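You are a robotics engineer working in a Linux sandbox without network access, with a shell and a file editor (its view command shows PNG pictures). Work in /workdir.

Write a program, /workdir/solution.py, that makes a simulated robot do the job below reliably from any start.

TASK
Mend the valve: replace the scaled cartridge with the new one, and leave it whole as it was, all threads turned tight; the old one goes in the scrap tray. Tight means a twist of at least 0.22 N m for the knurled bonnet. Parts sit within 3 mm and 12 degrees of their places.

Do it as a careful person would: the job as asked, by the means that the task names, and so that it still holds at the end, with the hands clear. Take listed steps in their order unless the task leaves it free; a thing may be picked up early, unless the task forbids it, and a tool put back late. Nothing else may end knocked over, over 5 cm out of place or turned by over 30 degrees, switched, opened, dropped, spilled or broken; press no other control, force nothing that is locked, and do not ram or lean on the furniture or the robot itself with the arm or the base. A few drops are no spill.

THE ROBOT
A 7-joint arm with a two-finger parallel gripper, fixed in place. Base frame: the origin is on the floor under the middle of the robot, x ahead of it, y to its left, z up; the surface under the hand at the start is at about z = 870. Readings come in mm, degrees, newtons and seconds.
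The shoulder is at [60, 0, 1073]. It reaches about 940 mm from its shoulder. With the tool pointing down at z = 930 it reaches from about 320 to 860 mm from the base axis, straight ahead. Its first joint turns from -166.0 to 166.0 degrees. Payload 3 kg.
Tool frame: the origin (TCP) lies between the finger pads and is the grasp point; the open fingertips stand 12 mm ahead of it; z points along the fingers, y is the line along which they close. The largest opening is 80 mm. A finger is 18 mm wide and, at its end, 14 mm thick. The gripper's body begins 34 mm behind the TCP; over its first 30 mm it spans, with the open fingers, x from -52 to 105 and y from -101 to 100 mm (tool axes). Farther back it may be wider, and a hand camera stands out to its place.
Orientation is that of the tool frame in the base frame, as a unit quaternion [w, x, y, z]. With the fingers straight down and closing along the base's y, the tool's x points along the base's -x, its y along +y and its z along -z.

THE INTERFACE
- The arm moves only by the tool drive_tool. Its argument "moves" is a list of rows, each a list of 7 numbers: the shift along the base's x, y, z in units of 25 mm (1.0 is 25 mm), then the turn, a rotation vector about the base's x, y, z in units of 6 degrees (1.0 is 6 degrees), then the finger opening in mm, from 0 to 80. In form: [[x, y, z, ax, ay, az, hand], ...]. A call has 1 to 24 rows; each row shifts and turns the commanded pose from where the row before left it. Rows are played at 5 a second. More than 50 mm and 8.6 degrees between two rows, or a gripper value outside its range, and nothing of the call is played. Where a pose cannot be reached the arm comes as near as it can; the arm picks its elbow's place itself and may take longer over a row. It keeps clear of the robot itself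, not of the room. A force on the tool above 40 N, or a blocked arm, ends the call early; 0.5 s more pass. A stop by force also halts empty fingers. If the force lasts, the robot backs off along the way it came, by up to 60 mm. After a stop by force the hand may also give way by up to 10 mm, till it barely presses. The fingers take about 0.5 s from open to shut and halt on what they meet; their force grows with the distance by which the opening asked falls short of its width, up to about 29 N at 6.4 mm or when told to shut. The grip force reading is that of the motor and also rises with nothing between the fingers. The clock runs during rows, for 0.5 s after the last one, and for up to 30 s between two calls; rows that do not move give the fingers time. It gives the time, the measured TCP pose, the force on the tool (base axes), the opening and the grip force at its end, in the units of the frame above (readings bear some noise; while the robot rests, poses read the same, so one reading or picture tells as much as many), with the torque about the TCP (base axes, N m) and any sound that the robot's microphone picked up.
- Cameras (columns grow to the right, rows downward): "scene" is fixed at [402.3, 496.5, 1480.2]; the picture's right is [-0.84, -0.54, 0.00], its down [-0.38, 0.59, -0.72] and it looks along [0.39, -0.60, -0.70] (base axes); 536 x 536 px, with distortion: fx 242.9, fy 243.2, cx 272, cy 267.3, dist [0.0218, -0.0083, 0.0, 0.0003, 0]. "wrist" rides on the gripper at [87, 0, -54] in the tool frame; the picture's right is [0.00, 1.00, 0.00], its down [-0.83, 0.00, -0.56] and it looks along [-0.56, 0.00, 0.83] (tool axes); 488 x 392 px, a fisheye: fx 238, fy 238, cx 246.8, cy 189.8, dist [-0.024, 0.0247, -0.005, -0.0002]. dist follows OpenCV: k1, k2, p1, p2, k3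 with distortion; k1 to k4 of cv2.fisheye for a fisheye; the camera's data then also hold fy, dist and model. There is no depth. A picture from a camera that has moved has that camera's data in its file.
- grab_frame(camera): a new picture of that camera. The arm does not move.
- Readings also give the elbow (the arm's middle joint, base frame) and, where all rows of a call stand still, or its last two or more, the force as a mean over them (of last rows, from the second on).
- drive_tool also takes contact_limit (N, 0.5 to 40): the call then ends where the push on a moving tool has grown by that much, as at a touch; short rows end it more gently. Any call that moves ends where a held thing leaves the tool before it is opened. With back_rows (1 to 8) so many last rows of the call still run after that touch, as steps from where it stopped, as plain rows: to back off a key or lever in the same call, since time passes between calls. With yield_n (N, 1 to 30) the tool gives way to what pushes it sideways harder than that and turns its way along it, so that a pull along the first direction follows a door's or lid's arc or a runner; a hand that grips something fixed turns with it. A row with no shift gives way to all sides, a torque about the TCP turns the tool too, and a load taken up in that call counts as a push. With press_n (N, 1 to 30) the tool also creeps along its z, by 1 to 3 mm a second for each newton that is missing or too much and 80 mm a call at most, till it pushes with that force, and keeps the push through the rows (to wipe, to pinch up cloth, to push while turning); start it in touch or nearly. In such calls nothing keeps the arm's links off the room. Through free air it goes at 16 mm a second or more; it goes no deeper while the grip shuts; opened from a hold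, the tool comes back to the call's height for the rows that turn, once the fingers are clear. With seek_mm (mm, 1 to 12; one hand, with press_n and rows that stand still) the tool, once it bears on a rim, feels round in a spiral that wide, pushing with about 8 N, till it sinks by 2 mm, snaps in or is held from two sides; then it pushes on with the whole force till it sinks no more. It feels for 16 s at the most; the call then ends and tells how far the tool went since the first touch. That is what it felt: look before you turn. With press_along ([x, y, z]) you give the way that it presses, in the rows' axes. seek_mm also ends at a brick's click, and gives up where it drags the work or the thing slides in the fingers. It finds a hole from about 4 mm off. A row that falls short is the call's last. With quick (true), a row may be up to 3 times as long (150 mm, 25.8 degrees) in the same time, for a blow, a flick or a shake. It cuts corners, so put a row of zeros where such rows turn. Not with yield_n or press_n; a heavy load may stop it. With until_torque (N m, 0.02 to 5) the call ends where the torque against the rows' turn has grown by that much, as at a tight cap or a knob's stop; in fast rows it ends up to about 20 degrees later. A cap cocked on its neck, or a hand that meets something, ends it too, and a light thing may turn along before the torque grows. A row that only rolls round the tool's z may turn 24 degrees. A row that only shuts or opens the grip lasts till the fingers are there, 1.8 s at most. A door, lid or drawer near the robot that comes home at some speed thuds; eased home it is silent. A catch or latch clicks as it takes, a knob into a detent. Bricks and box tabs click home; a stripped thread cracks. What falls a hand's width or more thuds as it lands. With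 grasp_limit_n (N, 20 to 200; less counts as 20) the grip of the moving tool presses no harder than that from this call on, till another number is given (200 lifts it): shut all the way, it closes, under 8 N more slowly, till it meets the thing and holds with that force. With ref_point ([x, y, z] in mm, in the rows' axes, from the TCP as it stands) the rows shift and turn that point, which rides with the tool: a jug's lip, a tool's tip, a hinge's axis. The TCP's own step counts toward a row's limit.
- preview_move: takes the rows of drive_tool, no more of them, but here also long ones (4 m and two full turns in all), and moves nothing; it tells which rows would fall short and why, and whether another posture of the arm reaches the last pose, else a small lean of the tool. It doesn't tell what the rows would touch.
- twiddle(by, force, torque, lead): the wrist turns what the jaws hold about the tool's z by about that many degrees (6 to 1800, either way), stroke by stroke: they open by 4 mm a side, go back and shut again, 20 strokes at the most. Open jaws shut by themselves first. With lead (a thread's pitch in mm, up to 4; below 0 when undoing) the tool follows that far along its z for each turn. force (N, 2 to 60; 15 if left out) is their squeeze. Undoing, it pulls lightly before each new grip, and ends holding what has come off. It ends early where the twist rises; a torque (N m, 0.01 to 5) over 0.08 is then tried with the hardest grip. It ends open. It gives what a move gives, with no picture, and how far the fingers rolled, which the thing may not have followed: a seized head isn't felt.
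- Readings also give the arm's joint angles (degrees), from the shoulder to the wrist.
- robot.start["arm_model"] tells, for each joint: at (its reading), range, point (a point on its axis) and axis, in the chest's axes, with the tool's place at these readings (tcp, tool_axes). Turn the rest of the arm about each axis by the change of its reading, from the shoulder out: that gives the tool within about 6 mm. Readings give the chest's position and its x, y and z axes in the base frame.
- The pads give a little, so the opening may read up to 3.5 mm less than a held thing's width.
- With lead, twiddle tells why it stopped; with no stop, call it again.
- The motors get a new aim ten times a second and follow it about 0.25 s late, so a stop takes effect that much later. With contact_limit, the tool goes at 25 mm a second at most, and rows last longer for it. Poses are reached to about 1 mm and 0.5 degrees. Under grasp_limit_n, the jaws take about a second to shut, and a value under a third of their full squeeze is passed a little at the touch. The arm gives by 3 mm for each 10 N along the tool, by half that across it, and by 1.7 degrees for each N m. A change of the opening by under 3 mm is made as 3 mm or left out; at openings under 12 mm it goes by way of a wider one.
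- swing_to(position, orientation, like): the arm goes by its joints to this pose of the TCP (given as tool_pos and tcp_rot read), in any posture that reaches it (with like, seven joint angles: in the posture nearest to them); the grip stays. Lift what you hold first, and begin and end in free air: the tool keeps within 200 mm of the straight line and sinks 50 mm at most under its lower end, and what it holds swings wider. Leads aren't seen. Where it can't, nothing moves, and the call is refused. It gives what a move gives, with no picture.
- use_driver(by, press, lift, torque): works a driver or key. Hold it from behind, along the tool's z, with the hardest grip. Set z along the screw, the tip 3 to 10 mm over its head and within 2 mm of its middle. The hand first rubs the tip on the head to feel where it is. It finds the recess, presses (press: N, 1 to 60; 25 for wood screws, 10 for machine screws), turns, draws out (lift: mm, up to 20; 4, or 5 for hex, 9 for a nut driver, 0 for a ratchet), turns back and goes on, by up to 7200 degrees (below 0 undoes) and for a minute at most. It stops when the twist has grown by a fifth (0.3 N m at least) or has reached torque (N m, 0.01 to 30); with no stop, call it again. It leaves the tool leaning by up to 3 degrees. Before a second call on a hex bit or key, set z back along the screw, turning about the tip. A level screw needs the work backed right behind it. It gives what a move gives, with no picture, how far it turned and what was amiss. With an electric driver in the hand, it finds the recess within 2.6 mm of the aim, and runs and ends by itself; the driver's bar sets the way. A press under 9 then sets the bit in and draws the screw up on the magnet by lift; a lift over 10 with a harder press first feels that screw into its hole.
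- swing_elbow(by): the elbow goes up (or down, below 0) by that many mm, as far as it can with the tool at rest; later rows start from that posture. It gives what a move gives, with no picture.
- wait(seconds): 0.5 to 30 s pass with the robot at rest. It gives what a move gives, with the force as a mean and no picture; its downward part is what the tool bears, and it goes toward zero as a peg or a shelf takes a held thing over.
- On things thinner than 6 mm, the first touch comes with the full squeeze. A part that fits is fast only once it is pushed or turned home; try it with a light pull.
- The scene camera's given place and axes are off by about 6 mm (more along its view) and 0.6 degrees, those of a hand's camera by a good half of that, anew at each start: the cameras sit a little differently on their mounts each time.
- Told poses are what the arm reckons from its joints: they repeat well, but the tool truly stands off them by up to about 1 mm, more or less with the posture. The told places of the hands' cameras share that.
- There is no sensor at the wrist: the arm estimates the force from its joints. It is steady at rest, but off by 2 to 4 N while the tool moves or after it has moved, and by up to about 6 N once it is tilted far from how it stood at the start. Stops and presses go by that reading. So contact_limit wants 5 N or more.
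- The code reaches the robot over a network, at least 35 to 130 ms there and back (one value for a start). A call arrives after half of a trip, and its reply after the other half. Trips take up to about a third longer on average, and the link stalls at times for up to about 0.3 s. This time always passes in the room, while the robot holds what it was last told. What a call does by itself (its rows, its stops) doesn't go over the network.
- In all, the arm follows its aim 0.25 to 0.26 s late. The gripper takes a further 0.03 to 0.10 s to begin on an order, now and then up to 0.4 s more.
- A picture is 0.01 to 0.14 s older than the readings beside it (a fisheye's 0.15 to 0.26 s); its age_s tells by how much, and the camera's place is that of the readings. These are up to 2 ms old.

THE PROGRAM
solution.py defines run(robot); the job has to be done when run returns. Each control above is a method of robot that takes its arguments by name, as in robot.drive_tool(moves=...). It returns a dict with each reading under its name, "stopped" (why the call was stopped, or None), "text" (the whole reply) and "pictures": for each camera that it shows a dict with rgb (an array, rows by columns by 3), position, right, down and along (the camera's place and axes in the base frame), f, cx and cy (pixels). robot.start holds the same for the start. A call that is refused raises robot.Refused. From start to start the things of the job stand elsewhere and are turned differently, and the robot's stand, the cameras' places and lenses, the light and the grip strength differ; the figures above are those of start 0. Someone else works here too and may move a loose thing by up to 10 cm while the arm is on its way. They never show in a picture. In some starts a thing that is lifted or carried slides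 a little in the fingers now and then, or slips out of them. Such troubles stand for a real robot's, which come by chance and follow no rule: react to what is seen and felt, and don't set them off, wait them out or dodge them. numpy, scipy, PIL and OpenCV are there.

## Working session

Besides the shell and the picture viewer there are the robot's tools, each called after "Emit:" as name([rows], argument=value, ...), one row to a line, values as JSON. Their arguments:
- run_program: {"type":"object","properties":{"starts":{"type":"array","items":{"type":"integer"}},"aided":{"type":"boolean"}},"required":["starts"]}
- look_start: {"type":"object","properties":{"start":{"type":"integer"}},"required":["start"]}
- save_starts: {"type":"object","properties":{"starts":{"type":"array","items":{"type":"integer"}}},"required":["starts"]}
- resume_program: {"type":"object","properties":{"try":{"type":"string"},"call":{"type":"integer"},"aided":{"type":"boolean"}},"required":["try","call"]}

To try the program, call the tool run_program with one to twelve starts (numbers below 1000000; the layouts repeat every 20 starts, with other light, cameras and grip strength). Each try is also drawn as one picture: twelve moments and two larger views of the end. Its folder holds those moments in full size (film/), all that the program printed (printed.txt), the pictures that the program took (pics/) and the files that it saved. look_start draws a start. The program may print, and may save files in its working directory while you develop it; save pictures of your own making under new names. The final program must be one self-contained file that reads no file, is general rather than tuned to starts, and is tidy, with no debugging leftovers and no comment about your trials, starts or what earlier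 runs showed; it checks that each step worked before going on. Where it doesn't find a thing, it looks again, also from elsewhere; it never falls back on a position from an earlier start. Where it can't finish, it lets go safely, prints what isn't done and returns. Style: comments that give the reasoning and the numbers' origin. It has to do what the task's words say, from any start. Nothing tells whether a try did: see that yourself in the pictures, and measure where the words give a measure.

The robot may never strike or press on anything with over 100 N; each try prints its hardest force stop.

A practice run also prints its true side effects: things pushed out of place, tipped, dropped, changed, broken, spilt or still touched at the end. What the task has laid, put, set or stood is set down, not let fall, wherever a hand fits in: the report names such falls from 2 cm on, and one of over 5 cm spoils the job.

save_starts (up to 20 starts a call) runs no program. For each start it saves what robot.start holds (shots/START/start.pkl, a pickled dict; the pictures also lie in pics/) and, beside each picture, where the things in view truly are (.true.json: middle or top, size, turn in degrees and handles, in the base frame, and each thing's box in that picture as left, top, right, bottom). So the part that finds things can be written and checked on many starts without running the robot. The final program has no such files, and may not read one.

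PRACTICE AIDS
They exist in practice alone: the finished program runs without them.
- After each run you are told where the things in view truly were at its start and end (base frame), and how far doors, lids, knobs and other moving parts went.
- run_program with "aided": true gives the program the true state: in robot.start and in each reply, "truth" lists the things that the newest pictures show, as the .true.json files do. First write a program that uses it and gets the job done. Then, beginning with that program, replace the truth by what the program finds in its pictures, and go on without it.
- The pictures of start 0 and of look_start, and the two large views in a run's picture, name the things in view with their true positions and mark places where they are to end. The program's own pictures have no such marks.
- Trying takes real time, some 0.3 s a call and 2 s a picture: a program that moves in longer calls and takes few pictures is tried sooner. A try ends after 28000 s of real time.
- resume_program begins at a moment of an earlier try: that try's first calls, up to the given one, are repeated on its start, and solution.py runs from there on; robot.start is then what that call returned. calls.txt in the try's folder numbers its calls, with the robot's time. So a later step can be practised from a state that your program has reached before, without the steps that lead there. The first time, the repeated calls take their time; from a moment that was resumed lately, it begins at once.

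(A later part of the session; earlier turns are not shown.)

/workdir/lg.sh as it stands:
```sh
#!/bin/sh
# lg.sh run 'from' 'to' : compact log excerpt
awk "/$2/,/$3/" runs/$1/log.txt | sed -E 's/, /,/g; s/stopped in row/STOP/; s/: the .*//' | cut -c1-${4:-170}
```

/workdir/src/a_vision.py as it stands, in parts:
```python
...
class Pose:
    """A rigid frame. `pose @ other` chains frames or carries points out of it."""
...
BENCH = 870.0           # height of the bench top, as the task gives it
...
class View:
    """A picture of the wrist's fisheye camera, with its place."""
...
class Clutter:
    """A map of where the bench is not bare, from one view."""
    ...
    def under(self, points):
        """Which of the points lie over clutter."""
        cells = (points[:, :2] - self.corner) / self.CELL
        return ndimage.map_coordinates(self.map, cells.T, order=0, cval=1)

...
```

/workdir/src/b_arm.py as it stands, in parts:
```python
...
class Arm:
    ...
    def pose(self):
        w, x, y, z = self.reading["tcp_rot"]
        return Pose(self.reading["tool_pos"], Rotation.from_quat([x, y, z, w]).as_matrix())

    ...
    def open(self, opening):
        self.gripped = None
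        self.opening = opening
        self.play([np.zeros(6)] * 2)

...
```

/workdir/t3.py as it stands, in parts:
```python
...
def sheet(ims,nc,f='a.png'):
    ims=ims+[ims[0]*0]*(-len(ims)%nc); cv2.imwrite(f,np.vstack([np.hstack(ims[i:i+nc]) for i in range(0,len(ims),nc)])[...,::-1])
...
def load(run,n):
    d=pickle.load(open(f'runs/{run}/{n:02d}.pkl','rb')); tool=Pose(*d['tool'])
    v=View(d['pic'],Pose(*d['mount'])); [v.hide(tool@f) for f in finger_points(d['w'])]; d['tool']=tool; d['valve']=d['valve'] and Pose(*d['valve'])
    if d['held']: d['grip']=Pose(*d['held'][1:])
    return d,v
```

```bash
cd /workdir && ./lg.sh 027_start13 '>> fit_new_cartridge' '<< fit_new_cartridge' 200 | grep -v 'fit find_fallen' | head -130
```

```text
>> fit_new_cartridge
>> look_at_valve
#120 t164.1 12r  [604.1,167.4,1060.3] h90.3 l0.5 F [0.6,1.2,0.8] Mz -0.02 w 30.4 K[696,-2,884]-18/0 S[501,381,904]-165/0 N[519,241,900]-103/0 V[605,126,920]-90 
#121 PIC 19 K[696,-2,884]-18/0 S[501,381,904]-165/0 N[519,241,900]-103/0 V[605,126,920]-90
<< look_at_valve . valve <[604.9,127.1,870.0] yaw -179.9 lean 0.0>
>> is_home new cartridge .
<< is_home False 
>> stand_up new cartridge
>> locate new cartridge
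#122 t165.8 5r  [530.8,281.5,1059.7] h74.8 l0.3 F [1.7,-0.1,0.2] Mz -0.08 w 30.4 K[696,-2,884]-18/0 S[501,381,904]-165/0 N[519,241,900]-103/0 V[605,126,920]-90 
#123 PIC 20 K[696,-2,884]-18/0 S[501,381,904]-165/0 N[519,241,900]-103/0 V[605,126,920]-90
     fit find_standing Fit(<[520.8,242.3,870.1] yaw 0.0 lean 0.0> sup 0.72)
     fit find_standing Fit(<[529.5,246.0,869.9] yaw 0.0 lean 0.0> sup 0.08)
     fit find_standing Fit(<[514.6,235.6,870.0] yaw 0.0 lean 0.0> sup 0.09)
<< locate <[520.8,242.3,870.1] yaw 0.0 lean 0.0> 
<< stand_up <[520.8,242.3,870.1] yaw 0.0 lean 0.0> 
#124 t166.9 2r  [531.9,280.7,1059.8] h74.8 l0.4 F [0.7,0.7,0.6] Mz 0.12 w 30.4 K[696,-2,884]-18/0 S[501,381,904]-165/0 N[519,241,900]-103/0 V[605,126,920]-90 
#125 PIC 21 K[696,-2,884]-18/0 S[501,381,904]-165/0 N[519,241,900]-103/0 V[605,126,920]-90
>> handiest new cartridge . .
<< handiest Grasp<[520.8,242.3,925.6] yaw -102.0 lean 180.0> h 78 
>> pick new cartridge <[520.8,242.3,870.1] yaw 168.0 lean 0.0> Grasp<[520.8,242.3,925.6] yaw -102.0 lean 180.0> h 78
#127 t168.0 2r  [531.8,280.9,1059.7] h74.8 l0.4 F [0.8,0.8,0.5] Mz 0.11 w 30.4 K[696,-2,884]-18/0 S[501,381,904]-165/0 N[519,241,900]-103/0 V[605,126,920]-90 
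#128 t169.3 4r  [521.4,242.0,1060.3] h78.2 l0.2 F [0.4,0.9,-0.4] Mz 0.02 w 30.4 K[696,-2,884]-18/0 S[501,381,904]-165/0 N[519,241,900]-103/0 V[605,126,920]-90 
#129 t170.5 3r  [520.4,241.8,980.1] h77.7 l0.2 F [1.0,0.1,0.9] Mz -0.09 w 30.4 K[696,-2,884]-18/0 S[501,381,904]-165/0 N[519,241,900]-103/0 V[605,126,920]-90 
#130 PIC 22 K[696,-2,884]-18/0 S[501,381,904]-165/0 N[519,241,900]-103/0 V[605,126,920]-90
     fit pick Fit(<[520.8,242.5,870.2] yaw 168.0 lean 0.0> sup 0.62)
>> close_on new cartridge <[520.8,242.3,870.1] yaw 168.0 lean 0.0> Grasp<[520.8,242.3,925.6] yaw -102.0 lean 180.0> h 78
#131 t171.7 3r  [520.9,242.6,949.9] h78.2 l0.2 F [-0.1,0.7,2.0] Mz 0.11 w 30.4 K[696,-2,884]-18/0 S[501,381,904]-165/0 N[519,241,900]-103/0 V[605,126,920]-90 
#132 t172.4 1r  [520.8,242.5,949.0] h78.2 l0.2 F [0.2,0.6,2.0] Mz 0.09 w 30.4 K[696,-2,884]-18/0 S[501,381,904]-165/0 N[519,241,900]-103/0 V[605,126,920]-90 
#133 t174.2 6r conta [520.5,242.4,926.0] h78.2 l0.2 F [-0.2,0.5,1.6] Mz 0.1 w 30.4 K[696,-2,884]-18/0 S[501,381,904]-165/0 N[519,241,900]-103/0 V[605,126,920]-90 
#134 t175.3 2r  [520.6,242.3,926.0] h78.2 l0.2 F [0.0,0.5,1.7] Mz 0.12 w 8.4 K[696,-2,884]-18/0 S[501,381,904]-165/0 N[519,241,901]-103/0 V[605,126,920]-90 
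<< close_on None grip <[0.0,0.0,55.9] yaw 90.2 lean 180.0>[-0. -0. -1.] part <[520.8,242.3,870.1] yaw 168.0 lean 0.2>
#135 t176.3 2r  [520.3,242.1,934.2] h78.2 l0.2 F [0.1,0.6,-2.6] Mz 0.1 w 8.4 K[696,-2,884]-18/0 S[501,381,904]-165/0 N[519,241,909]-103/0 V[605,126,920]-90 
#136 PIC 23 K[696,-2,884]-18/0 S[501,381,904]-165/0 N[519,241,909]-103/0 V[605,126,920]-90
>> check_grip .
     fit check_grip Fit(<[520.7,242.2,879.8] yaw 168.0 lean 1.0> sup 0.43)
     fit check_grip Fit(<[521.4,244.3,877.4] yaw 168.0 lean 3.6> sup 0.28)
     fit check_grip Fit(<[520.7,242.4,878.8] yaw 168.0 lean 1.1> sup 0.46)
     fit check_grip Fit(<[520.5,241.0,879.6] yaw 168.0 lean 5.9> sup 0.49)
     fit check_grip Fit(<[522.3,246.5,874.0] yaw 168.0 lean 5.2> sup 0.38)
     fit check_grip Fit(<[521.3,243.9,876.7] yaw 168.0 lean 0.3> sup 0.51)
     fit check_grip Fit(<[520.2,238.9,873.9] yaw 168.0 lean 7.9> sup 0.24)
     fit check_grip Fit(<[521.4,244.7,878.4] yaw 168.0 lean 5.6> sup 0.30)
     fit check_grip Fit(<[520.7,242.2,879.8] yaw 168.0 lean 1.0> sup 0.43)
     fit check_grip Fit(<[520.5,241.2,880.1] yaw 168.0 lean 3.8> sup 0.48)
     fit check_grip Fit(<[521.4,244.8,876.6] yaw 168.0 lean 5.8> sup 0.47)
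     fit check_grip Fit(<[520.9,243.2,878.2] yaw 168.0 lean 2.0> sup 0.56)
     fit check_grip Fit(<[518.8,235.6,873.7] yaw 168.0 lean 8.1> sup 0.10)
     fit check_grip Fit(<[520.9,243.5,878.8] yaw 168.0 lean 5.8> sup 0.49)
     fit check_grip Fit(<[520.7,242.6,879.6] yaw 168.0 lean 2.9> sup 0.44)
     fit check_grip Fit(<[516.7,229.7,879.7] yaw 168.0 lean 9.5> sup 0.18)
     fit check_grip Fit(<[521.3,244.9,875.6] yaw 168.0 lean 7.9> sup 0.37)
     fit check_grip Fit(<[521.0,243.5,878.1] yaw 168.0 lean 3.5> sup 0.52)
     fit check_grip Fit(<[516.4,227.4,873.1] yaw 168.0 lean 10.6> sup 0.10)
<< check_grip None grip <[-1.1,-0.2,56.0] yaw 90.2 lean 178.1>[ 0.034 -0.    -0.999] part <[520.9,243.2,878.2] yaw 168.0 lean 2.0>
<< pick None 
>> bring_over_valve 0
#137 t177.8 2r  [520.9,242.2,958.8] h78.2 l0.2 F [-0.4,1.4,-0.3] Mz -0.02 w 8.4 K[696,-2,884]-18/0 S[501,381,904]-165/0 N[519,241,933]-103/0 V[605,126,920]-90 
#138 t179.8 12r  [575.1,168.2,1041.3] h86.2 l1.5 F [-0.1,2.0,0.7] Mz -0.04 w 0.0 K[696,-2,884]-18/0 S[501,381,904]-165/0 N[588,220,888]-33/90 V[605,126,920]-90 STOP 8
!! bring_over_valve the part slipped out of the fingers
!! fit_new_cartridge the part slipped out of the fingers
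>> recover
#139 t181.0 2r  [574.8,168.0,1041.4] h86.2 l1.6 F [0.1,2.1,-0.1] Mz 0.02 w 14.1 K[696,-2,884]-18/0 S[501,381,904]-165/0 N[583,223,887]146/90 V[605,126,920]-90 
#140 t181.9 2r  [575.0,168.0,1059.7] h86.2 l1.6 F [1.2,1.0,-1.0] Mz -0.21 w 14.1 K[696,-2,884]-18/0 S[501,381,904]-165/0 N[583,223,887]146/90 V[605,126,920]-90 
#141 t183.1 3r  [575.1,167.7,1059.7] h86.2 l0.2 F [1.3,1.5,-0.9] Mz -0.13 w 14.1 K[696,-2,884]-18/0 S[501,381,904]-165/0 N[583,223,887]146/90 V[605,126,920]-90 
<< recover None 
>> fit_new_cartridge
>> look_at_valve
#142 t184.0 2r  [605.0,167.7,1060.4] h90.0 l0.2 F [0.5,1.2,-0.2] Mz 0.04 w 14.1 K[696,-2,884]-18/0 S[501,381,904]-165/0 N[583,223,887]146/90 V[605,126,920]-90 
#143 PIC 24 K[696,-2,884]-18/0 S[501,381,904]-165/0 N[583,223,887]146/90 V[605,126,920]-90
<< look_at_valve . valve <[605.0,127.3,870.0] yaw -179.8 lean 0.0>
>> is_home new cartridge .
<< is_home False 
>> stand_up new cartridge
>> locate new cartridge
#144 t185.5 4r  [604.6,167.1,1190.2] h90.0 l0.0 F [0.8,1.1,0.3] Mz -0.12 w 14.1 K[696,-2,884]-18/0 S[501,381,904]-165/0 N[583,223,887]146/90 V[605,126,920]-90 
#145 t188.8 13r  [563.9,-5.4,1220.3] h-0.1 l0.2 F [0.7,1.8,0.1] Mz -0.15 w 14.1 K[696,-2,884]-18/0 S[501,381,904]-165/0 N[583,223,887]146/90 V[605,126,920]-90 
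#146 PIC 25 K[696,-2,884]-18/0 S[501,381,904]-165/0 N[583,223,887]146/90 V[605,126,920]-90
#147 t191.2 9r  [563.8,313.8,1220.6] h0.3 l0.1 F [0.9,1.0,0.1] Mz 0.01 w 14.1 K[696,-2,884]-18/0 S[501,381,904]-165/0 N[583,223,887]146/90 V[605,126,920]-90 
#148 PIC 26 K[696,-2,884]-18/0 S[501,381,904]-165/0 N[583,223,887]146/90 V[605,126,920]-90
#149 t193.0 6r  [563.8,123.4,1219.6] h-0.1 l0.3 F [0.5,2.2,-0.4] Mz -0.08 w 14.1 K[696,-2,884]-18/0 S[501,381,904]-165/0 N[583,223,887]146/90 V[605,126,920]-90 
#150 PIC 27 K[696,-2,884]-18/0 S[501,381,904]-165/0 N[583,223,887]146/90 V[605,126,920]-90
LEADS new cartridge [[580.0,217.0,894.0],[510.0,127.0,926.0]] truth [583.0,223.0,887.0]
>> examine new cartridge [580.0,217.0,894.0]
#151 t195.9 10r  [579.5,217.6,1109.1] h-60.4 l0.6 F [0.5,0.3,0.4] Mz -0.28 w 14.1 K[696,-2,884]-18/0 S[501,381,904]-165/0 N[583,223,887]146/90 V[605,126,920]-90 
#152 t196.8 2r  [580.1,216.9,1095.2] h-60.4 l0.1 F [1.2,0.8,0.8] Mz -0.02 w 14.1 K[696,-2,884]-18/0 S[501,381,904]-165/0 N[583,223,887]146/90 V[605,126,920]-90 
#153 PIC 28 K[696,-2,884]-18/0 S[501,381,904]-165/0 N[583,223,887]146/90 V[605,126,920]-90
#154 t200.0 13r  [580.9,217.3,1095.5] h23.7 l0.3 F [1.0,1.0,-0.5] Mz -0.09 w 14.1 K[696,-2,884]-18/0 S[501,381,904]-165/0 N[583,223,887]146/90 V[605,126,920]-90 
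#155 PIC 29 K[696,-2,884]-18/0 S[501,381,904]-165/0 N[583,223,887]146/90 V[605,126,920]-90
#156 t203.2 13r  [579.6,217.0,1095.2] h107.5 l0.2 F [0.1,0.4,0.1] Mz 0.01 w 14.1 K[696,-2,884]-18/0 S[501,381,904]-165/0 N[583,223,887]146/90 V[605,126,920]-90 
#157 PIC 30 K[696,-2,884]-18/0 S[501,381,904]-165/0 N[583,223,887]146/90 V[605,126,920]-90
#158 t206.5 13r  [579.5,216.7,1095.0] h191.5 l0.3 F [1.6,1.2,-0.8] Mz -0.06 w 14.1 K[696,-2,884]-18/0 S[501,381,904]-165/0 N[583,223,887]146/90 V[605,126,920]-90 
#159 PIC 31 K[696,-2,884]-18/0 S[501,381,904]-165/0 N[583,223,887]146/90 V[605,126,920]-90
<< examine <[568.0,198.5,887.5] yaw 56.5 lean 90.0> 
<< locate <[568.0,198.5,887.5] yaw 56.5 lean 90.0> 
>> handiest new cartridge . .
<< handiest Grasp<[585.6,225.2,893.0] yaw -123.5 lean 154.0> h 57 
>> pick new cartridge <[568.0,198.5,887.5] yaw 56.5 lean 90.0> Grasp<[585.6,225.2,893.0] yaw -123.5 lean 154.0> h 57
#161 t215.0 2r  [579.5,216.7,1095.1] h191.4 l0.3 F [1.4,1.3,-0.9] Mz -0.06 w 51.0 K[696,-2,884]-18/0 S[501,381,904]-165/0 N[583,223,887]146/90 V[605,126,920]-90 
#162 t219.5 20r  [585.3,224.5,1060.5] h56.6 l26.0 F [0.7,-0.1,0.5] Mz -0.13 w 51.0 K[696,-2,884]-18/0 S[501,381,904]-165/0 N[583,223,887]146/90 V[605,126,920]-90 
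#163 t220.9 4r  [585.0,225.2,948.0] h56.8 l26.0 F [1.3,1.0,0.3] Mz -0.08 w 51.0 K[696,-2,884]-18/0 S[501,381,904]-165/0 N[583,223,887]146/90 V[605,126,920]-90 
#164 PIC 32 K[696,-2,884]-18/0 S[501,381,904]-165/0 N[583,223,887]146/90 V[605,126,920]-90
     fit pick Fit(<[568.7,198.9,887.5] yaw 56.5 lean 90.0> sup 0.51)
>> close_on new cartridge <[568.0,198.5,887.5] yaw 56.5 lean 90.0> Grasp<[585.6,225.2,893.0] yaw -123.5 lean 154.0> h 57
#165 t222.1 3r  [586.1,225.6,922.3] h56.6 l26.0 F [1.4,0.1,2.0] Mz 0.08 w 51.0 K[696,-2,884]-18/0 S[501,381,904]-165/0 N[583,223,887]146/90 V[605,126,920]-90 
#166 t222.8 1r  [586.1,225.6,923.4] h56.7 l26.0 F [1.5,0.5,1.8] Mz 0.05 w 51.0 K[696,-2,884]-18/0 S[501,381,904]-165/0 N[583,223,887]146/90 V[605,126,920]-90 
#167 t225.0 8r conta [585.5,225.1,892.3] h56.7 l26.0 F [1.2,0.5,1.4] Mz -0.19 w 51.0 K[696,-2,884]-18/0 S[501,381,904]-165/0 N[583,223,887]146/90 V[605,126,920]-90 
#168 t226.1 2r  [586.0,225.2,892.8] h56.3 l26.0 F [1.1,0.6,1.5] Mz -0.07 w 37.0 K[696,-2,884]-18/0 S[501,381,904]-165/0 N[585,222,887]148/90 V[605,126,920]-90 
<< close_on None grip <[26.6,-0.0,18.9] yaw -180.0 lean 116.0>[-0.899  0.    -0.438] part <[568.2,198.4,887.5] yaw -123.6 lean 90.0>
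#169 t227.1 2r  [585.9,225.2,900.6] h56.3 l26.0 F [0.7,0.3,-1.3] Mz -0.04 w 37.0 K[696,-2,884]-18/0 S[501,381,904]-165/0 N[584,222,895]148/90 V[605,126,920]-90 
#170 PIC 33 K[696,-2,884]-18/0 S[501,381,904]-165/0 N[584,222,895]148/90 V[605,126,920]-90
>> check_grip .
     fit check_grip Fit(<[568.1,197.9,897.8] yaw 46.1 lean 89.8> sup 0.16)
     fit check_grip Fit(<[571.7,203.6,886.9] yaw 56.3 lean 76.9> sup 0.16)
     fit check_grip Fit(<[569.9,200.9,893.6] yaw 55.1 lean 89.2> sup 0.14)
     fit check_grip Fit(<[569.8,200.1,902.0] yaw -123.2 lean 103.3> sup 0.18)
     fit check_grip Fit(<[570.0,200.9,884.4] yaw 55.8 lean 79.9> sup 0.08)
     fit check_grip Fit(<[569.1,199.3,887.0] yaw 46.2 lean 89.5> sup 0.10)
     fit check_grip Fit(<[569.8,200.8,895.6] yaw -123.5 lean 100.4> sup 0.11)
     fit check_grip Fit(<[569.6,200.5,891.5] yaw 56.3 lean 79.7> sup 0.11)
     fit check_grip Fit(<[568.1,197.9,897.8] yaw 46.1 lean 89.8> sup 0.16)
     fit check_grip Fit(<[568.6,198.4,903.1] yaw -123.3 lean 102.1> sup 0.15)
     fit check_grip Fit(<[567.7,197.5,883.4] yaw 56.1 lean 79.5> sup 0.11)
     fit check_grip Fit(<[568.0,198.2,890.5] yaw 55.8 lean 88.2> sup 0.07)
     fit check_grip Fit(<[566.8,196.6,896.4] yaw -123.7 lean 99.9> sup 0.02)
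     fit check_grip Fit(<[567.4,197.3,896.3] yaw 56.3 lean 82.1> sup 0.17)
     fit check_grip Fit(<[567.5,197.3,898.4] yaw 56.2 lean 88.9> sup 0.16)
     fit check_grip Fit(<[566.2,195.2,905.5] yaw -123.5 lean 101.5> sup 0.05)
     fit check_grip Fit(<[566.2,195.0,884.6] yaw 56.0 lean 78.7> sup 0.07)
     fit check_grip Fit(<[564.4,192.8,892.4] yaw -121.0 lean 90.3> sup 0.02)
```

```bash
cd /workdir && ./lg.sh 027_start13 '#170 PIC 33' '<< fit_new_cartridge' 200 | grep -v '     fit ' | sed -E 's/K\[[^ ]* S\[[^ ]* //; s/ V\[605,126,920\]-90//' | head -130
```

```text
#170 PIC 33 N[584,222,895]148/90
>> check_grip .
<< check_grip None grip <[26.6,-0.0,18.9] yaw -180.0 lean 116.0>[-0.899  0.    -0.438] part <[568.1,198.4,895.3] yaw -123.6 lean 90.0>
<< pick None 
>> park
>> set_down <[604.1,259.7,892.8] yaw -60.0 lean 154.0>
#173 t231.8 4r  [585.8,225.3,958.1] h56.3 l26.0 F [1.3,1.2,-0.3] Mz -0.24 w 37.0 N[584,222,953]148/90 
#174 t234.5 11r  [603.9,259.2,925.5] h119.9 l26.1 F [-0.1,-0.1,-0.7] Mz -0.14 w 37.0 N[605,256,920]-150/90 
#175 t235.4 2r  [603.7,259.7,910.4] h120.4 l25.7 F [0.7,1.9,0.0] Mz -0.06 w 37.0 N[605,257,905]-145/90 
#176 t238.3 14r conta [604.5,259.4,892.7] h120.4 l25.7 F [0.6,0.4,1.2] Mz 0.07 w 37.0 N[606,256,888]-146/90 STOP 12
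#177 t239.5 5r conta [604.6,259.4,892.5] h120.3 l26.0 F [1.5,0.5,0.9] Mz -0.16 w 37.0 N[606,256,887]-150/90 STOP 3
#178 t240.6 2r  [604.7,259.4,892.5] h120.2 l25.9 F [1.6,0.4,0.4] Mz -0.14 w 49.1 N[601,253,887]-151/90 
#179 t242.8 8r  [603.9,259.9,1060.5] h120.3 l25.8 F [1.4,0.0,-1.6] Mz -0.15 w 49.1 N[601,253,887]-151/90 
#180 t244.5 6r  [604.2,259.7,1060.0] h119.9 l0.3 F [-0.4,0.6,-0.1] Mz 0.09 w 49.1 N[601,253,887]-151/90 
<< set_down None 
<< park None 
>> locate new cartridge
>> examine new cartridge [610.0,250.0,888.0]
#181 t249.9 24r  [608.8,250.7,1094.9] h-58.6 l0.3 F [0.7,0.4,-0.5] Mz 0.12 w 49.1 N[601,253,887]-151/90 
#182 t250.6 1r  [608.9,249.6,1095.1] h-58.6 l0.3 F [0.2,0.5,-0.2] Mz 0.17 w 49.1 N[601,253,887]-151/90 
#183 PIC 34 N[601,253,887]-151/90
#184 t253.9 13r  [610.4,249.6,1094.7] h25.5 l0.1 F [0.1,0.7,0.1] Mz -0.18 w 49.1 N[601,253,887]-151/90 
#185 PIC 35 N[601,253,887]-151/90
#186 t257.1 13r  [609.3,250.0,1095.1] h109.3 l0.0 F [0.0,0.4,0.0] Mz -0.02 w 49.1 N[601,253,887]-151/90 
#187 PIC 36 N[601,253,887]-151/90
#188 t260.3 13r  [609.3,250.0,1095.1] h193.1 l0.2 F [-0.4,1.0,0.3] Mz 0.1 w 49.1 N[601,253,887]-151/90 
#189 PIC 37 N[601,253,887]-151/90
<< examine <[616.9,228.7,887.5] yaw 119.7 lean 90.0> 
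<< locate <[616.9,228.7,887.5] yaw 119.7 lean 90.0> 
>> handiest new cartridge . .
<< handiest Grasp<[601.1,256.5,889.0] yaw 119.7 lean 180.0> h -60 
>> pick new cartridge <[616.9,228.7,887.5] yaw 119.7 lean 90.0> Grasp<[601.1,256.5,889.0] yaw 119.7 lean 180.0> h -60
#191 t268.3 2r  [609.2,250.1,1095.2] h193.0 l0.2 F [-0.4,0.9,0.3] Mz 0.1 w 51.9 N[601,253,887]-151/90 
#192 t273.7 24r  [604.1,255.1,1060.5] h14.4 l0.2 F [0.2,0.8,0.3] Mz -0.05 w 51.9 N[601,253,887]-151/90 
#193 t276.4 11r  [602.3,257.3,1060.3] h-60.4 l0.1 F [1.2,1.2,-0.8] Mz 0.0 w 51.9 N[601,253,887]-151/90 
#194 t277.8 4r  [601.1,256.3,943.6] h-59.7 l0.1 F [0.5,0.0,0.1] Mz -0.04 w 51.9 N[601,253,887]-151/90 
#195 PIC 38 N[601,253,887]-151/90
>> close_on new cartridge <[616.9,228.7,887.5] yaw 119.7 lean 90.0> Grasp<[601.1,256.5,889.0] yaw 119.7 lean 180.0> h -60
#196 t279.0 3r  [601.2,256.4,923.5] h-60.4 l0.1 F [0.4,0.1,1.4] Mz -0.19 w 51.9 N[601,253,887]-151/90 
#197 t279.7 1r  [601.3,256.3,923.7] h-60.4 l0.1 F [0.4,0.2,1.5] Mz -0.19 w 51.9 N[601,253,887]-151/90 
#198 t282.1 9r conta [601.5,256.1,888.3] h-60.4 l0.1 F [1.0,0.4,2.7] Mz -0.01 w 51.9 N[601,253,887]-151/90 
#199 t283.7 2r  [601.2,256.4,887.9] h-60.5 l0.4 F [0.8,0.5,0.4] Mz -0.01 w 35.6 N[602,254,887]-150/90 
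<< close_on None grip <[-31.8,0.0,0.2] yaw -176.6 lean 89.6>[ 1.    -0.     0.007] part <[616.9,228.7,887.5] yaw 119.6 lean 90.0>
#200 t284.6 2r  [600.8,256.5,895.9] h-60.5 l0.5 F [0.8,0.6,-2.6] Mz -0.28 w 35.6 N[602,254,895]-150/90 
#201 PIC 39 N[602,254,895]-150/90
>> check_grip .
<< check_grip None grip <[-33.1,0.6,-0.7] yaw -179.4 lean 87.4>[ 0.999 -0.     0.045] part <[617.6,228.0,896.3] yaw -62.2 lean 92.1>
<< pick None 
>> park
>> set_down <[603.1,260.2,888.4] yaw 120.0 lean 178.0>
#204 t289.2 2r  [600.8,256.7,920.5] h-60.5 l0.4 F [0.0,0.5,-1.4] Mz 0.03 w 35.6 N[602,254,919]-150/90 
#205 t290.2 2r  [603.1,259.6,920.6] h-60.0 l1.8 F [-1.3,-0.5,-1.1] Mz -0.15 w 35.6 N[604,257,919]-147/88 
#206 t291.1 2r  [602.9,260.8,906.3] h-60.0 l1.8 F [1.4,-0.3,0.8] Mz -0.11 w 35.6 N[604,258,905]-147/88 
#207 t294.0 14r conta [603.3,260.6,888.7] h-60.0 l1.8 F [-0.3,0.3,1.8] Mz -0.15 w 35.6 N[604,258,887]-147/88 STOP 12
#208 t295.3 6r conta [603.5,260.7,888.5] h-60.2 l1.6 F [-0.1,0.6,1.0] Mz -0.1 w 35.6 N[605,258,887]-148/89 STOP 4
#209 t296.4 2r  [603.6,260.6,888.5] h-60.2 l2.1 F [0.2,0.4,0.4] Mz -0.1 w 47.7 N[605,259,887]-150/90 
#210 t298.6 8r  [602.5,260.3,1059.6] h-60.2 l2.0 F [1.0,1.4,0.1] Mz -0.01 w 47.7 N[605,259,887]-150/90 
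#211 t299.7 3r  [603.0,260.4,1060.3] h-60.1 l0.4 F [0.5,0.8,-0.4] Mz -0.05 w 47.7 N[605,259,887]-150/90 
<< set_down None 
<< park None 
>> locate new cartridge
>> examine new cartridge [610.0,250.0,888.0]
#212 t300.7 2r  [603.1,260.4,1077.7] h-60.1 l0.4 F [0.7,0.6,-1.4] Mz -0.06 w 47.7 N[605,259,887]-150/90 
#213 t301.8 3r  [610.1,249.8,1095.0] h-58.7 l0.2 F [0.1,1.5,-0.5] Mz -0.03 w 47.7 N[605,259,887]-150/90 
#214 PIC 40 N[605,259,887]-150/90
#215 t305.0 13r  [609.9,250.3,1095.0] h25.3 l0.1 F [0.5,1.3,-0.8] Mz -0.19 w 47.7 N[605,259,887]-150/90 
#216 PIC 41 N[605,259,887]-150/90
#217 t308.2 13r  [609.9,250.2,1095.3] h109.3 l0.1 F [0.1,1.1,-0.9] Mz -0.03 w 47.7 N[605,259,887]-150/90 
#218 PIC 42 N[605,259,887]-150/90
#219 t311.4 13r  [609.7,249.7,1094.8] h193.4 l0.3 F [0.1,1.0,0.5] Mz -0.01 w 47.7 N[605,259,887]-150/90 
#220 PIC 43 N[605,259,887]-150/90
<< examine <[621.5,233.9,887.5] yaw 119.9 lean 90.0> 
<< locate <[621.5,233.9,887.5] yaw 119.9 lean 90.0> 
>> handiest new cartridge . .
<< handiest Grasp<[605.6,261.6,889.0] yaw 119.9 lean 147.0> h -60 
>> pick new cartridge <[621.5,233.9,887.5] yaw 119.9 lean 90.0> Grasp<[605.6,261.6,889.0] yaw 119.9 lean 147.0> h -60
#222 t319.4 2r  [609.7,249.8,1094.9] h193.3 l0.3 F [-0.1,1.1,0.4] Mz 0.0 w 50.6 N[605,259,887]-150/90 
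#223 t324.7 24r  [607.8,257.7,1060.2] h19.7 l22.7 F [-0.2,0.9,-0.5] Mz 0.03 w 50.6 N[605,259,887]-150/90 
#224 t327.7 12r  [606.8,260.6,1060.7] h-60.1 l33.0 F [1.5,0.0,-0.6] Mz -0.2 w 50.6 N[605,259,887]-150/90 
#225 t329.0 4r  [605.6,261.6,943.3] h-60.1 l33.1 F [2.3,1.0,-0.1] Mz -0.27 w 50.6 N[605,259,887]-150/90 
#226 PIC 44 N[605,259,887]-150/90
>> close_on new cartridge <[621.5,233.9,887.5] yaw 119.9 lean 90.0> Grasp<[605.6,261.6,889.0] yaw 119.9 lean 147.0> h -60
#227 t330.2 3r  [605.0,261.4,923.0] h-60.1 l33.0 F [1.4,0.8,1.1] Mz -0.28 w 50.6 N[605,259,887]-150/90 
#228 t331.0 1r  [605.0,261.4,923.0] h-60.1 l33.0 F [1.4,0.7,1.2] Mz -0.28 w 50.6 N[605,259,887]-150/90 
#229 t333.1 9r conta [605.5,262.0,900.7] h-60.1 l33.0 F [0.9,0.2,0.0] Mz -0.25 w 50.6 N[605,259,887]-150/90 STOP 8
#230 t334.2 3r conta [605.4,262.0,899.1] h-60.2 l32.8 F [0.8,0.5,-1.2] Mz -0.14 w 50.6 N[605,259,887]-150/90 STOP 3
#231 t335.4 3r conta [605.6,261.7,898.0] h-60.1 l32.6 F [1.6,0.4,0.8] Mz -0.19 w 50.6 N[605,259,887]-150/90 STOP 3
#232 t336.6 3r conta [606.2,261.9,895.3] h-60.4 l32.2 F [0.9,0.5,0.2] Mz -0.21 w 50.6 N[605,259,887]-150/90 STOP 3
#233 t337.7 2r conta [605.7,262.1,894.7] h-60.4 l32.2 F [2.3,0.1,1.6] Mz -0.37 w 50.6 N[605,259,887]-150/90 STOP 2
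!! close_on the fingers met something at the new cartridge
!! pick the fingers met something at the new cartridge
!! stand_up the fingers met something at the new cartridge
!! fit_new_cartridge the fingers met something at the new cartridge
>> recover
#234 t338.9 2r  [605.9,261.3,894.7] h-60.0 l32.6 F [2.0,0.4,0.7] Mz -0.31 w 64.7 N[605,259,887]-150/90 
#235 t341.0 8r  [604.9,261.5,1059.1] h-59.9 l32.8 F [2.5,0.8,-0.6] Mz -0.24 w 64.7 N[605,259,887]-150/90 
#236 t342.9 7r  [605.9,261.4,1060.4] h-60.1 l0.2 F [0.7,1.0,-0.2] Mz -0.22 w 64.7 N[605,259,887]-150/90 
<< recover None 
>> fit_new_cartridge
>> look_at_valve
#237 t347.9 22r  [603.2,167.2,1060.5] h90.4 l0.0 F [-0.2,1.7,-0.3] Mz -0.19 w 64.7 N[605,259,887]-150/90 
#238 PIC 45 N[605,259,887]-150/90
<< look_at_valve . valve <[604.7,127.4,870.0] yaw -179.9 lean 0.0>
>> is_home new cartridge .
<< is_home False 
>> stand_up new cartridge
>> locate new cartridge
>> examine new cartridge [611.0,252.0,888.0]
#239 t352.8 21r  [610.9,251.1,1093.8] h-58.7 l0.1 F [-0.1,-0.7,-0.3] Mz -0.04 w 64.7 N[605,259,887]-150/90 
#240 PIC 46 N[605,259,887]-150/90
#241 t356.0 13r  [611.5,252.0,1095.4] h25.4 l0.2 F [0.3,1.2,-0.8] Mz -0.07 w 64.7 N[605,259,887]-150/90 
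#242 PIC 47 N[605,259,887]-150/90
#243 t359.2 13r  [611.4,252.4,1095.7] h109.5 l0.2 F [-0.5,0.6,-0.1] Mz -0.13 w 64.7 N[605,259,887]-150/90 
#244 PIC 48 N[605,259,887]-150/90
#245 t362.4 13r  [611.3,252.6,1094.5] h193.3 l0.1 F [0.9,0.2,-0.5] Mz 0.09 w 64.7 N[605,259,887]-150/90 
#246 PIC 49 N[605,259,887]-150/90
<< examine <[621.3,234.0,887.5] yaw 119.7 lean 90.0> 
<< locate <[621.3,234.0,887.5] yaw 119.7 lean 90.0> 
>> handiest new cartridge . .
<< handiest Grasp<[605.4,261.8,893.0] yaw 119.7 lean 147.0> h -60 
>> pick new cartridge <[621.3,234.0,887.5] yaw 119.7 lean 90.0> Grasp<[605.4,261.8,893.0] yaw 119.7 lean 147.0> h -60
#248 t369.9 2r  [611.3,252.5,1094.5] h193.2 l0.1 F [0.8,0.2,-0.6] Mz 0.08 w 50.6 N[605,259,887]-150/90 
#249 t375.3 24r  [606.7,259.9,1060.1] h19.4 l22.9 F [-0.3,1.5,-1.2] Mz -0.18 w 50.6 N[605,259,887]-150/90 
#250 t378.2 12r  [603.8,262.6,1060.2] h-60.3 l32.8 F [1.7,-0.9,-0.9] Mz -0.13 w 50.6 N[605,259,887]-150/90 
#251 t379.6 4r  [606.0,261.8,947.1] h-59.9 l33.4 F [-0.3,0.7,1.4] Mz -0.05 w 50.6 N[605,259,887]-150/90 
#252 PIC 50 N[605,259,887]-150/90
>> close_on new cartridge <[621.3,234.0,887.5] yaw 119.7 lean 90.0> Grasp<[605.4,261.8,893.0] yaw 119.7 lean 147.0> h -60
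#253 t380.8 3r  [605.2,261.4,923.5] h-60.4 l32.9 F [0.8,0.3,0.6] Mz -0.13 w 50.6 N[605,259,887]-150/90 
#254 t381.5 1r  [605.2,261.5,923.6] h-60.4 l32.9 F [0.8,0.4,0.7] Mz -0.14 w 50.6 N[605,259,887]-150/90 
#255 t383.6 8r conta [605.1,262.5,894.2] h-60.5 l32.6 F [1.7,1.0,3.5] Mz -0.42 w 50.6 N[605,259,887]-150/90 
```

```bash
cd /workdir && ./lg.sh 027_start13 '#255 t383' '<< fit_new_cartridge' 200 | grep -v '     fit ' | sed -E 's/K\[[^ ]* S\[[^ ]* //; s/ V\[605,126,920\]-90//' | head -60
```

```text
#255 t383.6 8r conta [605.1,262.5,894.2] h-60.5 l32.6 F [1.7,1.0,3.5] Mz -0.42 w 50.6 N[605,259,887]-150/90 
#256 t384.8 2r  [605.4,262.1,894.1] h-60.6 l32.8 F [1.7,0.4,4.3] Mz -0.33 w 36.1 N[607,259,887]-152/90 
<< close_on None grip <[-23.6,0.0,23.0] yaw 0.2 lean 122.8>[ 0.841 -0.    -0.541] part <[621.2,233.9,887.5] yaw -60.5 lean 90.0>
#257 t385.7 2r  [605.3,261.7,900.4] h-60.6 l32.9 F [0.8,0.8,-1.7] Mz -0.2 w 36.1 N[607,258,893]-153/90 
#258 PIC 51 N[607,258,893]-153/90
>> check_grip .
<< check_grip None grip <[-24.7,0.7,23.1] yaw 0.2 lean 122.6>[ 0.842 -0.    -0.539] part <[622.3,233.1,894.4] yaw -68.5 lean 90.3>
<< pick None 
>> park
>> set_down <[656.1,-101.9,908.3] yaw 135.0 lean 138.0>
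#260 t388.4 4r  [605.4,262.3,955.7] h-60.5 l33.0 F [1.0,0.7,-1.5] Mz -0.1 w 36.1 N[607,259,948]-153/90 
#261 t393.9 24r  [656.8,-102.1,943.5] h-44.9 l40.6 F [-5.8,5.6,7.1] Mz -0.16 w 36.1 N[652,-98,939]-72/17 
#262 t394.9 2r  [658.5,-102.9,930.5] h-45.6 l41.1 F [-0.4,0.7,-0.5] Mz -0.07 w 36.1 N[654,-99,926]-73/16 STOP 2
!! set_down STOP 2
!! park STOP 2
!! stand_up STOP 2
!! fit_new_cartridge STOP 2
>> recover
>> park
>> set_down <[656.1,-101.9,908.3] yaw 135.0 lean 138.0>
#264 t397.3 2r  [658.4,-101.8,941.3] h-45.4 l41.0 F [-0.4,1.5,-2.2] Mz 0.03 w 36.1 N[653,-98,937]-73/16 
#265 t398.2 2r  [656.6,-102.4,940.1] h-45.0 l42.1 F [1.3,1.5,-0.9] Mz 0.07 w 36.1 N[652,-98,936]-72/15 
#266 t399.3 2r  [656.4,-101.4,927.5] h-44.9 l41.3 F [-2.3,3.9,2.6] Mz -0.05 w 36.1 N[651,-97,923]-72/16 
#267 t400.6 15r conta [656.1,-101.1,924.5] h-44.9 l41.2 F [0.4,1.3,-0.9] Mz 0.03 w 36.1 N[651,-97,920]-72/16 STOP 3
#268 t401.8 14r conta [656.0,-100.9,922.2] h-44.9 l41.3 F [-0.3,2.7,-0.3] Mz 0.17 w 36.1 N[651,-97,918]-72/16 STOP 4
#269 t403.1 12r conta [656.5,-101.1,920.5] h-44.8 l41.4 F [0.7,0.9,-1.1] Mz -0.19 w 36.1 N[651,-97,916]-72/16 STOP 4
#270 t404.1 12r conta [656.4,-102.0,920.0] h-44.9 l41.5 F [0.2,1.7,-2.1] Mz 0.1 w 36.1 N[651,-98,915]-72/16 STOP 2
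#271 t405.0 2r  [656.2,-101.7,920.4] h-44.8 l41.7 F [0.4,2.1,-1.2] Mz 0.1 w 48.0 N[664,-107,900]-69/0 
#272 t406.9 7r  [655.6,-102.0,1060.5] h-44.9 l41.7 F [2.0,0.5,-0.6] Mz -0.09 w 48.0 N[664,-107,900]-69/0 
#273 t409.1 8r  [655.5,-101.4,1059.2] h-45.0 l0.5 F [-0.1,1.6,0.7] Mz -0.2 w 48.0 N[664,-107,900]-69/0 
<< set_down None 
<< park None 
<< recover None 
>> fit_new_cartridge
>> look_at_valve
#274 t413.6 20r  [604.8,166.1,1060.5] h90.3 l0.4 F [0.9,-0.1,-0.7] Mz -0.09 w 48.0 N[664,-107,900]-69/0 
#275 PIC 52 N[664,-107,900]-69/0
<< look_at_valve . valve <[604.8,127.2,870.0] yaw -179.9 lean 0.0>
>> is_home new cartridge .
<< is_home False 
>> stand_up new cartridge
>> locate new cartridge
#276 t415.9 8r  [674.4,-65.2,1059.7] h59.8 l0.0 F [0.5,2.0,-0.1] Mz -0.18 w 48.0 N[664,-107,900]-69/0 
#277 PIC 53 N[664,-107,900]-69/0
<< locate <[666.1,-105.2,870.2] yaw 0.0 lean 0.0> 
<< stand_up <[666.1,-105.2,870.2] yaw 0.0 lean 0.0> 
#278 t417.1 2r  [686.2,-70.2,1059.9] h59.9 l0.2 F [-0.3,0.8,0.0] Mz -0.1 w 48.0 N[664,-107,900]-69/0 
#279 PIC 54 N[664,-107,900]-69/0
>> handiest new cartridge . .
<< handiest Grasp<[666.1,-105.2,925.7] yaw -158.0 lean 180.0> h 22 
>> pick new cartridge <[666.1,-105.2,870.2] yaw -158.0 lean 0.0> Grasp<[666.1,-105.2,925.7] yaw -158.0 lean 180.0> h 22
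#281 t418.6 2r  [686.7,-70.1,1059.7] h59.9 l0.1 F [-0.2,1.3,-0.1] Mz -0.15 w 29.9 N[664,-107,900]-69/0 
#282 t420.5 7r  [666.5,-105.0,1060.3] h22.3 l0.1 F [0.2,1.8,-0.5] Mz -0.07 w 29.9 N[664,-107,900]-69/0 
#283 t421.7 3r  [665.3,-105.9,980.8] h21.8 l0.3 F [0.8,1.6,1.2] Mz 0.0 w 29.9 N[664,-107,900]-69/0 
#284 PIC 55 N[664,-107,900]-69/0
>> close_on new cartridge <[666.1,-105.2,870.2] yaw -158.0 lean 0.0> Grasp<[666.1,-105.2,925.7] yaw -158.0 lean 180.0> h 22
#285 t422.9 3r  [666.0,-105.1,949.0] h21.8 l0.2 F [1.0,0.4,0.4] Mz -0.24 w 29.9 N[664,-107,900]-69/0 
#286 t423.6 1r  [666.0,-105.1,949.0] h21.8 l0.2 F [1.0,0.5,0.4] Mz -0.23 w 29.9 N[664,-107,900]-69/0 
#287 t425.4 6r conta [666.6,-105.1,925.7] h21.8 l0.3 F [0.1,1.7,1.1] Mz -0.07 w 29.9 N[664,-107,900]-69/0 
#288 t426.5 2r  [666.6,-105.0,925.7] h21.8 l0.3 F [0.0,1.7,1.2] Mz -0.06 w 8.4 N[664,-106,901]-69/1 
```

```bash
cd /workdir && cat t3.py | head -50; python3 -c "
import pickle,cv2,numpy as np
ims=[pickle.load(open(f'runs/027_start13/{n:02d}.pkl','rb'))['pic']['rgb'] for n in (2,3,4)]
cv2.imwrite('a.png',np.hstack(ims)[...,::-1])
d=pickle.load(open('runs/027_start13/04.pkl','rb'))
for k,v in d['truth'].items(): print(k,{a:v[a] for a in v if a in('centre','size','yaw','top')})
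"
```

```text
import sys,pickle,glob,time
import solution as S
from solution import *
S._log=open('/dev/null','w')
M=pickle.load(open('mounts.pkl','rb'))
class R: start=None
def draw(v,drums,pose,k=3,box=(150,150,340,350),txt=''):
    im=cv2.resize(v.rgb.astype(np.uint8),None,fx=k,fy=k,interpolation=cv2.INTER_CUBIC)
    for d in drums:
        _,px,n,sh=v.trace(d,pose,3.); px,n=px[sh],n[sh]; o,w=v.find_edges(d.channel,px,n,2)
        for p,oo,ww in zip(px,o,w): cv2.circle(im,tuple(np.int32(p*k+(k-1)/2+.5)),2,(0,int(100+155*ww),0) if ww and abs(oo)<.9 else (255,0,255),-1)
    im=im[box[1]*k:box[3]*k,box[0]*k:box[2]*k].copy(); cv2.putText(im,txt,(4,16),0,.55,(255,255,0),1); return im
def sheet(ims,nc,f='a.png'):
    ims=ims+[ims[0]*0]*(-len(ims)%nc); cv2.imwrite(f,np.vstack([np.hstack(ims[i:i+nc]) for i in range(0,len(ims),nc)])[...,::-1])
if __name__=='__main__':
  ims=[]
  for f in ['1/14_nheld','3/14_nheld','5/14_nheld','8/14_nheld','2/07_bheld','3/17_bheld2','6/17_bheld2','4/09_oheld']:
    f='runs/012_start'+f+'.pkl'; d=pickle.load(open(f,'rb')); m=M[f[:15]]; mount=Pose(m[:3],spin(*m[3:]).T); j=Job(R()); tag=f.split('_')[-1]
    j.arm.reading=dict(tool_pos=d['p'],tcp_rot=np.roll(Rotation.from_matrix(d['R']).as_quat(),1),grip_width=d['w']); v=View(d['pic'],mount)
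    part={'b':BONNET,'n':NEW,'o':OLD}[tag[0]]; j.held=Held(part,Pose((0,0,18 if part is BONNET else 55.5),DOWN)); j.check_grip(v)
    im=draw(v,part.drums,j.held_pose(),k=3,box=(165,150,325,345),txt=f[9:]); 
    for p in v.project(j.arm.pose@hand_points(d['w'])[-12:]): cv2.circle(im,tuple(np.int32((p-(165,150))*3)),3,(255,255,0),-1)
    ims.append(im)
  sheet(ims,4)
def load(run,n):
    d=pickle.load(open(f'runs/{run}/{n:02d}.pkl','rb')); tool=Pose(*d['tool'])
    v=View(d['pic'],Pose(*d['mount'])); [v.hide(tool@f) for f in finger_points(d['w'])]; d['tool']=tool; d['valve']=d['valve'] and Pose(*d['valve'])
    if d['held']: d['grip']=Pose(*d['held'][1:])
    return d,v
new cartridge {'centre': [519.0, 241.0, 900.0], 'size': [35.0, 38.0, 61.0], 'yaw': -103.0}
knurled bonnet {'centre': [605.0, 125.0, 973.0], 'size': [51.0, 51.0, 28.0], 'yaw': -90.0}
scaled cartridge {'centre': [604.0, 125.0, 972.0], 'size': [35.0, 38.0, 61.0], 'yaw': -90.0}
tray {'top': [502.0, 380.0, 874.0], 'size': [124.0, 69.0], 'yaw': -89.0}
stone sample {'centre': [521.0, -162.0, 878.0], 'size': [100.0, 100.0, 16.0], 'yaw': -90.0}
flood light head {'centre': [758.0, -194.0, 1023.0]}
shower valve {'centre': [605.0, 125.0, 920.0], 'size': [92.0, 240.0, 100.0], 'yaw': -90.0}
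scrap tray {'centre': [502.0, 380.0, 881.0], 'size': [130.0, 75.0, 22.0], 'yaw': -89.0}
canvas drop cloth {'centre': [717.0, 345.0, 891.0]}
```

View /workdir/a.png

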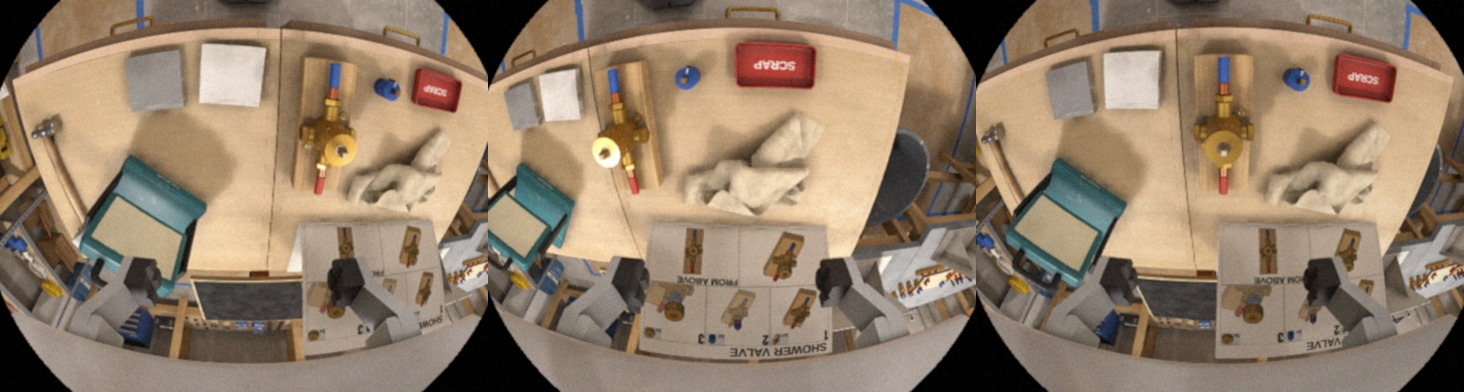

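```bash
cd /workdir && cat > t23.py <<'E'
import sys
from t3 import *
def masks(run):
    ds=[load(run,n) for n in (2,3,4)]
    d8,_=load(run,9); mount=Pose(*d8['mount']); valve=d8['valve']
    views=[View(d['pic'],mount) for d,_ in ds]
    return views,valve,d8['truth']
ims=[]
for run in sys.argv[1:]:
    views,valve,T=masks(run)
    cl=[Clutter(v,valve.at) for v in views]
    P=cl[0].places.reshape(-1,3); n=cl[0].map.shape[0]
    top=np.zeros(len(P)); cont=np.zeros(len(P)); alive=np.ones(len(P),bool)
    for z in range(0,271,10):
        s=np.ones(len(P),bool)
        for v,c in zip(views,cl):
            e=v.pose.at; g=e+(P+(0,0,z)-e)*(e[2]-BENCH)/(e[2]-BENCH-z)
            s&=c.under(g)>0
        top[s]=z+10; alive&=s; cont[alive]=z+10
    for t in (top,cont):
        im=cv2.applyColorMap(np.uint8(t.reshape(n,n)*255/280),cv2.COLORMAP_JET)[...,::-1]
        im=cv2.resize(im,None,fx=2,fy=2,interpolation=0).copy()
        for k,x in T.items():
            if 'centre' in x:
                p=(np.array(x['centre'][:2])-cl[0].corner)/2; cv2.circle(im,(int(p[1]),int(p[0])),4,(255,255,255),-1)
        ims.append(im)
sheet(ims,4)
E
python3 t23.py 027_start13 027_start2 026_start10 026_start12; ls runs | tail -12
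```

```text
024_start2
024_start6
024_start9
025_start13
025_start2
025_start6
026_start10
026_start12
026_start18
026_start19
027_start13
027_start2
```

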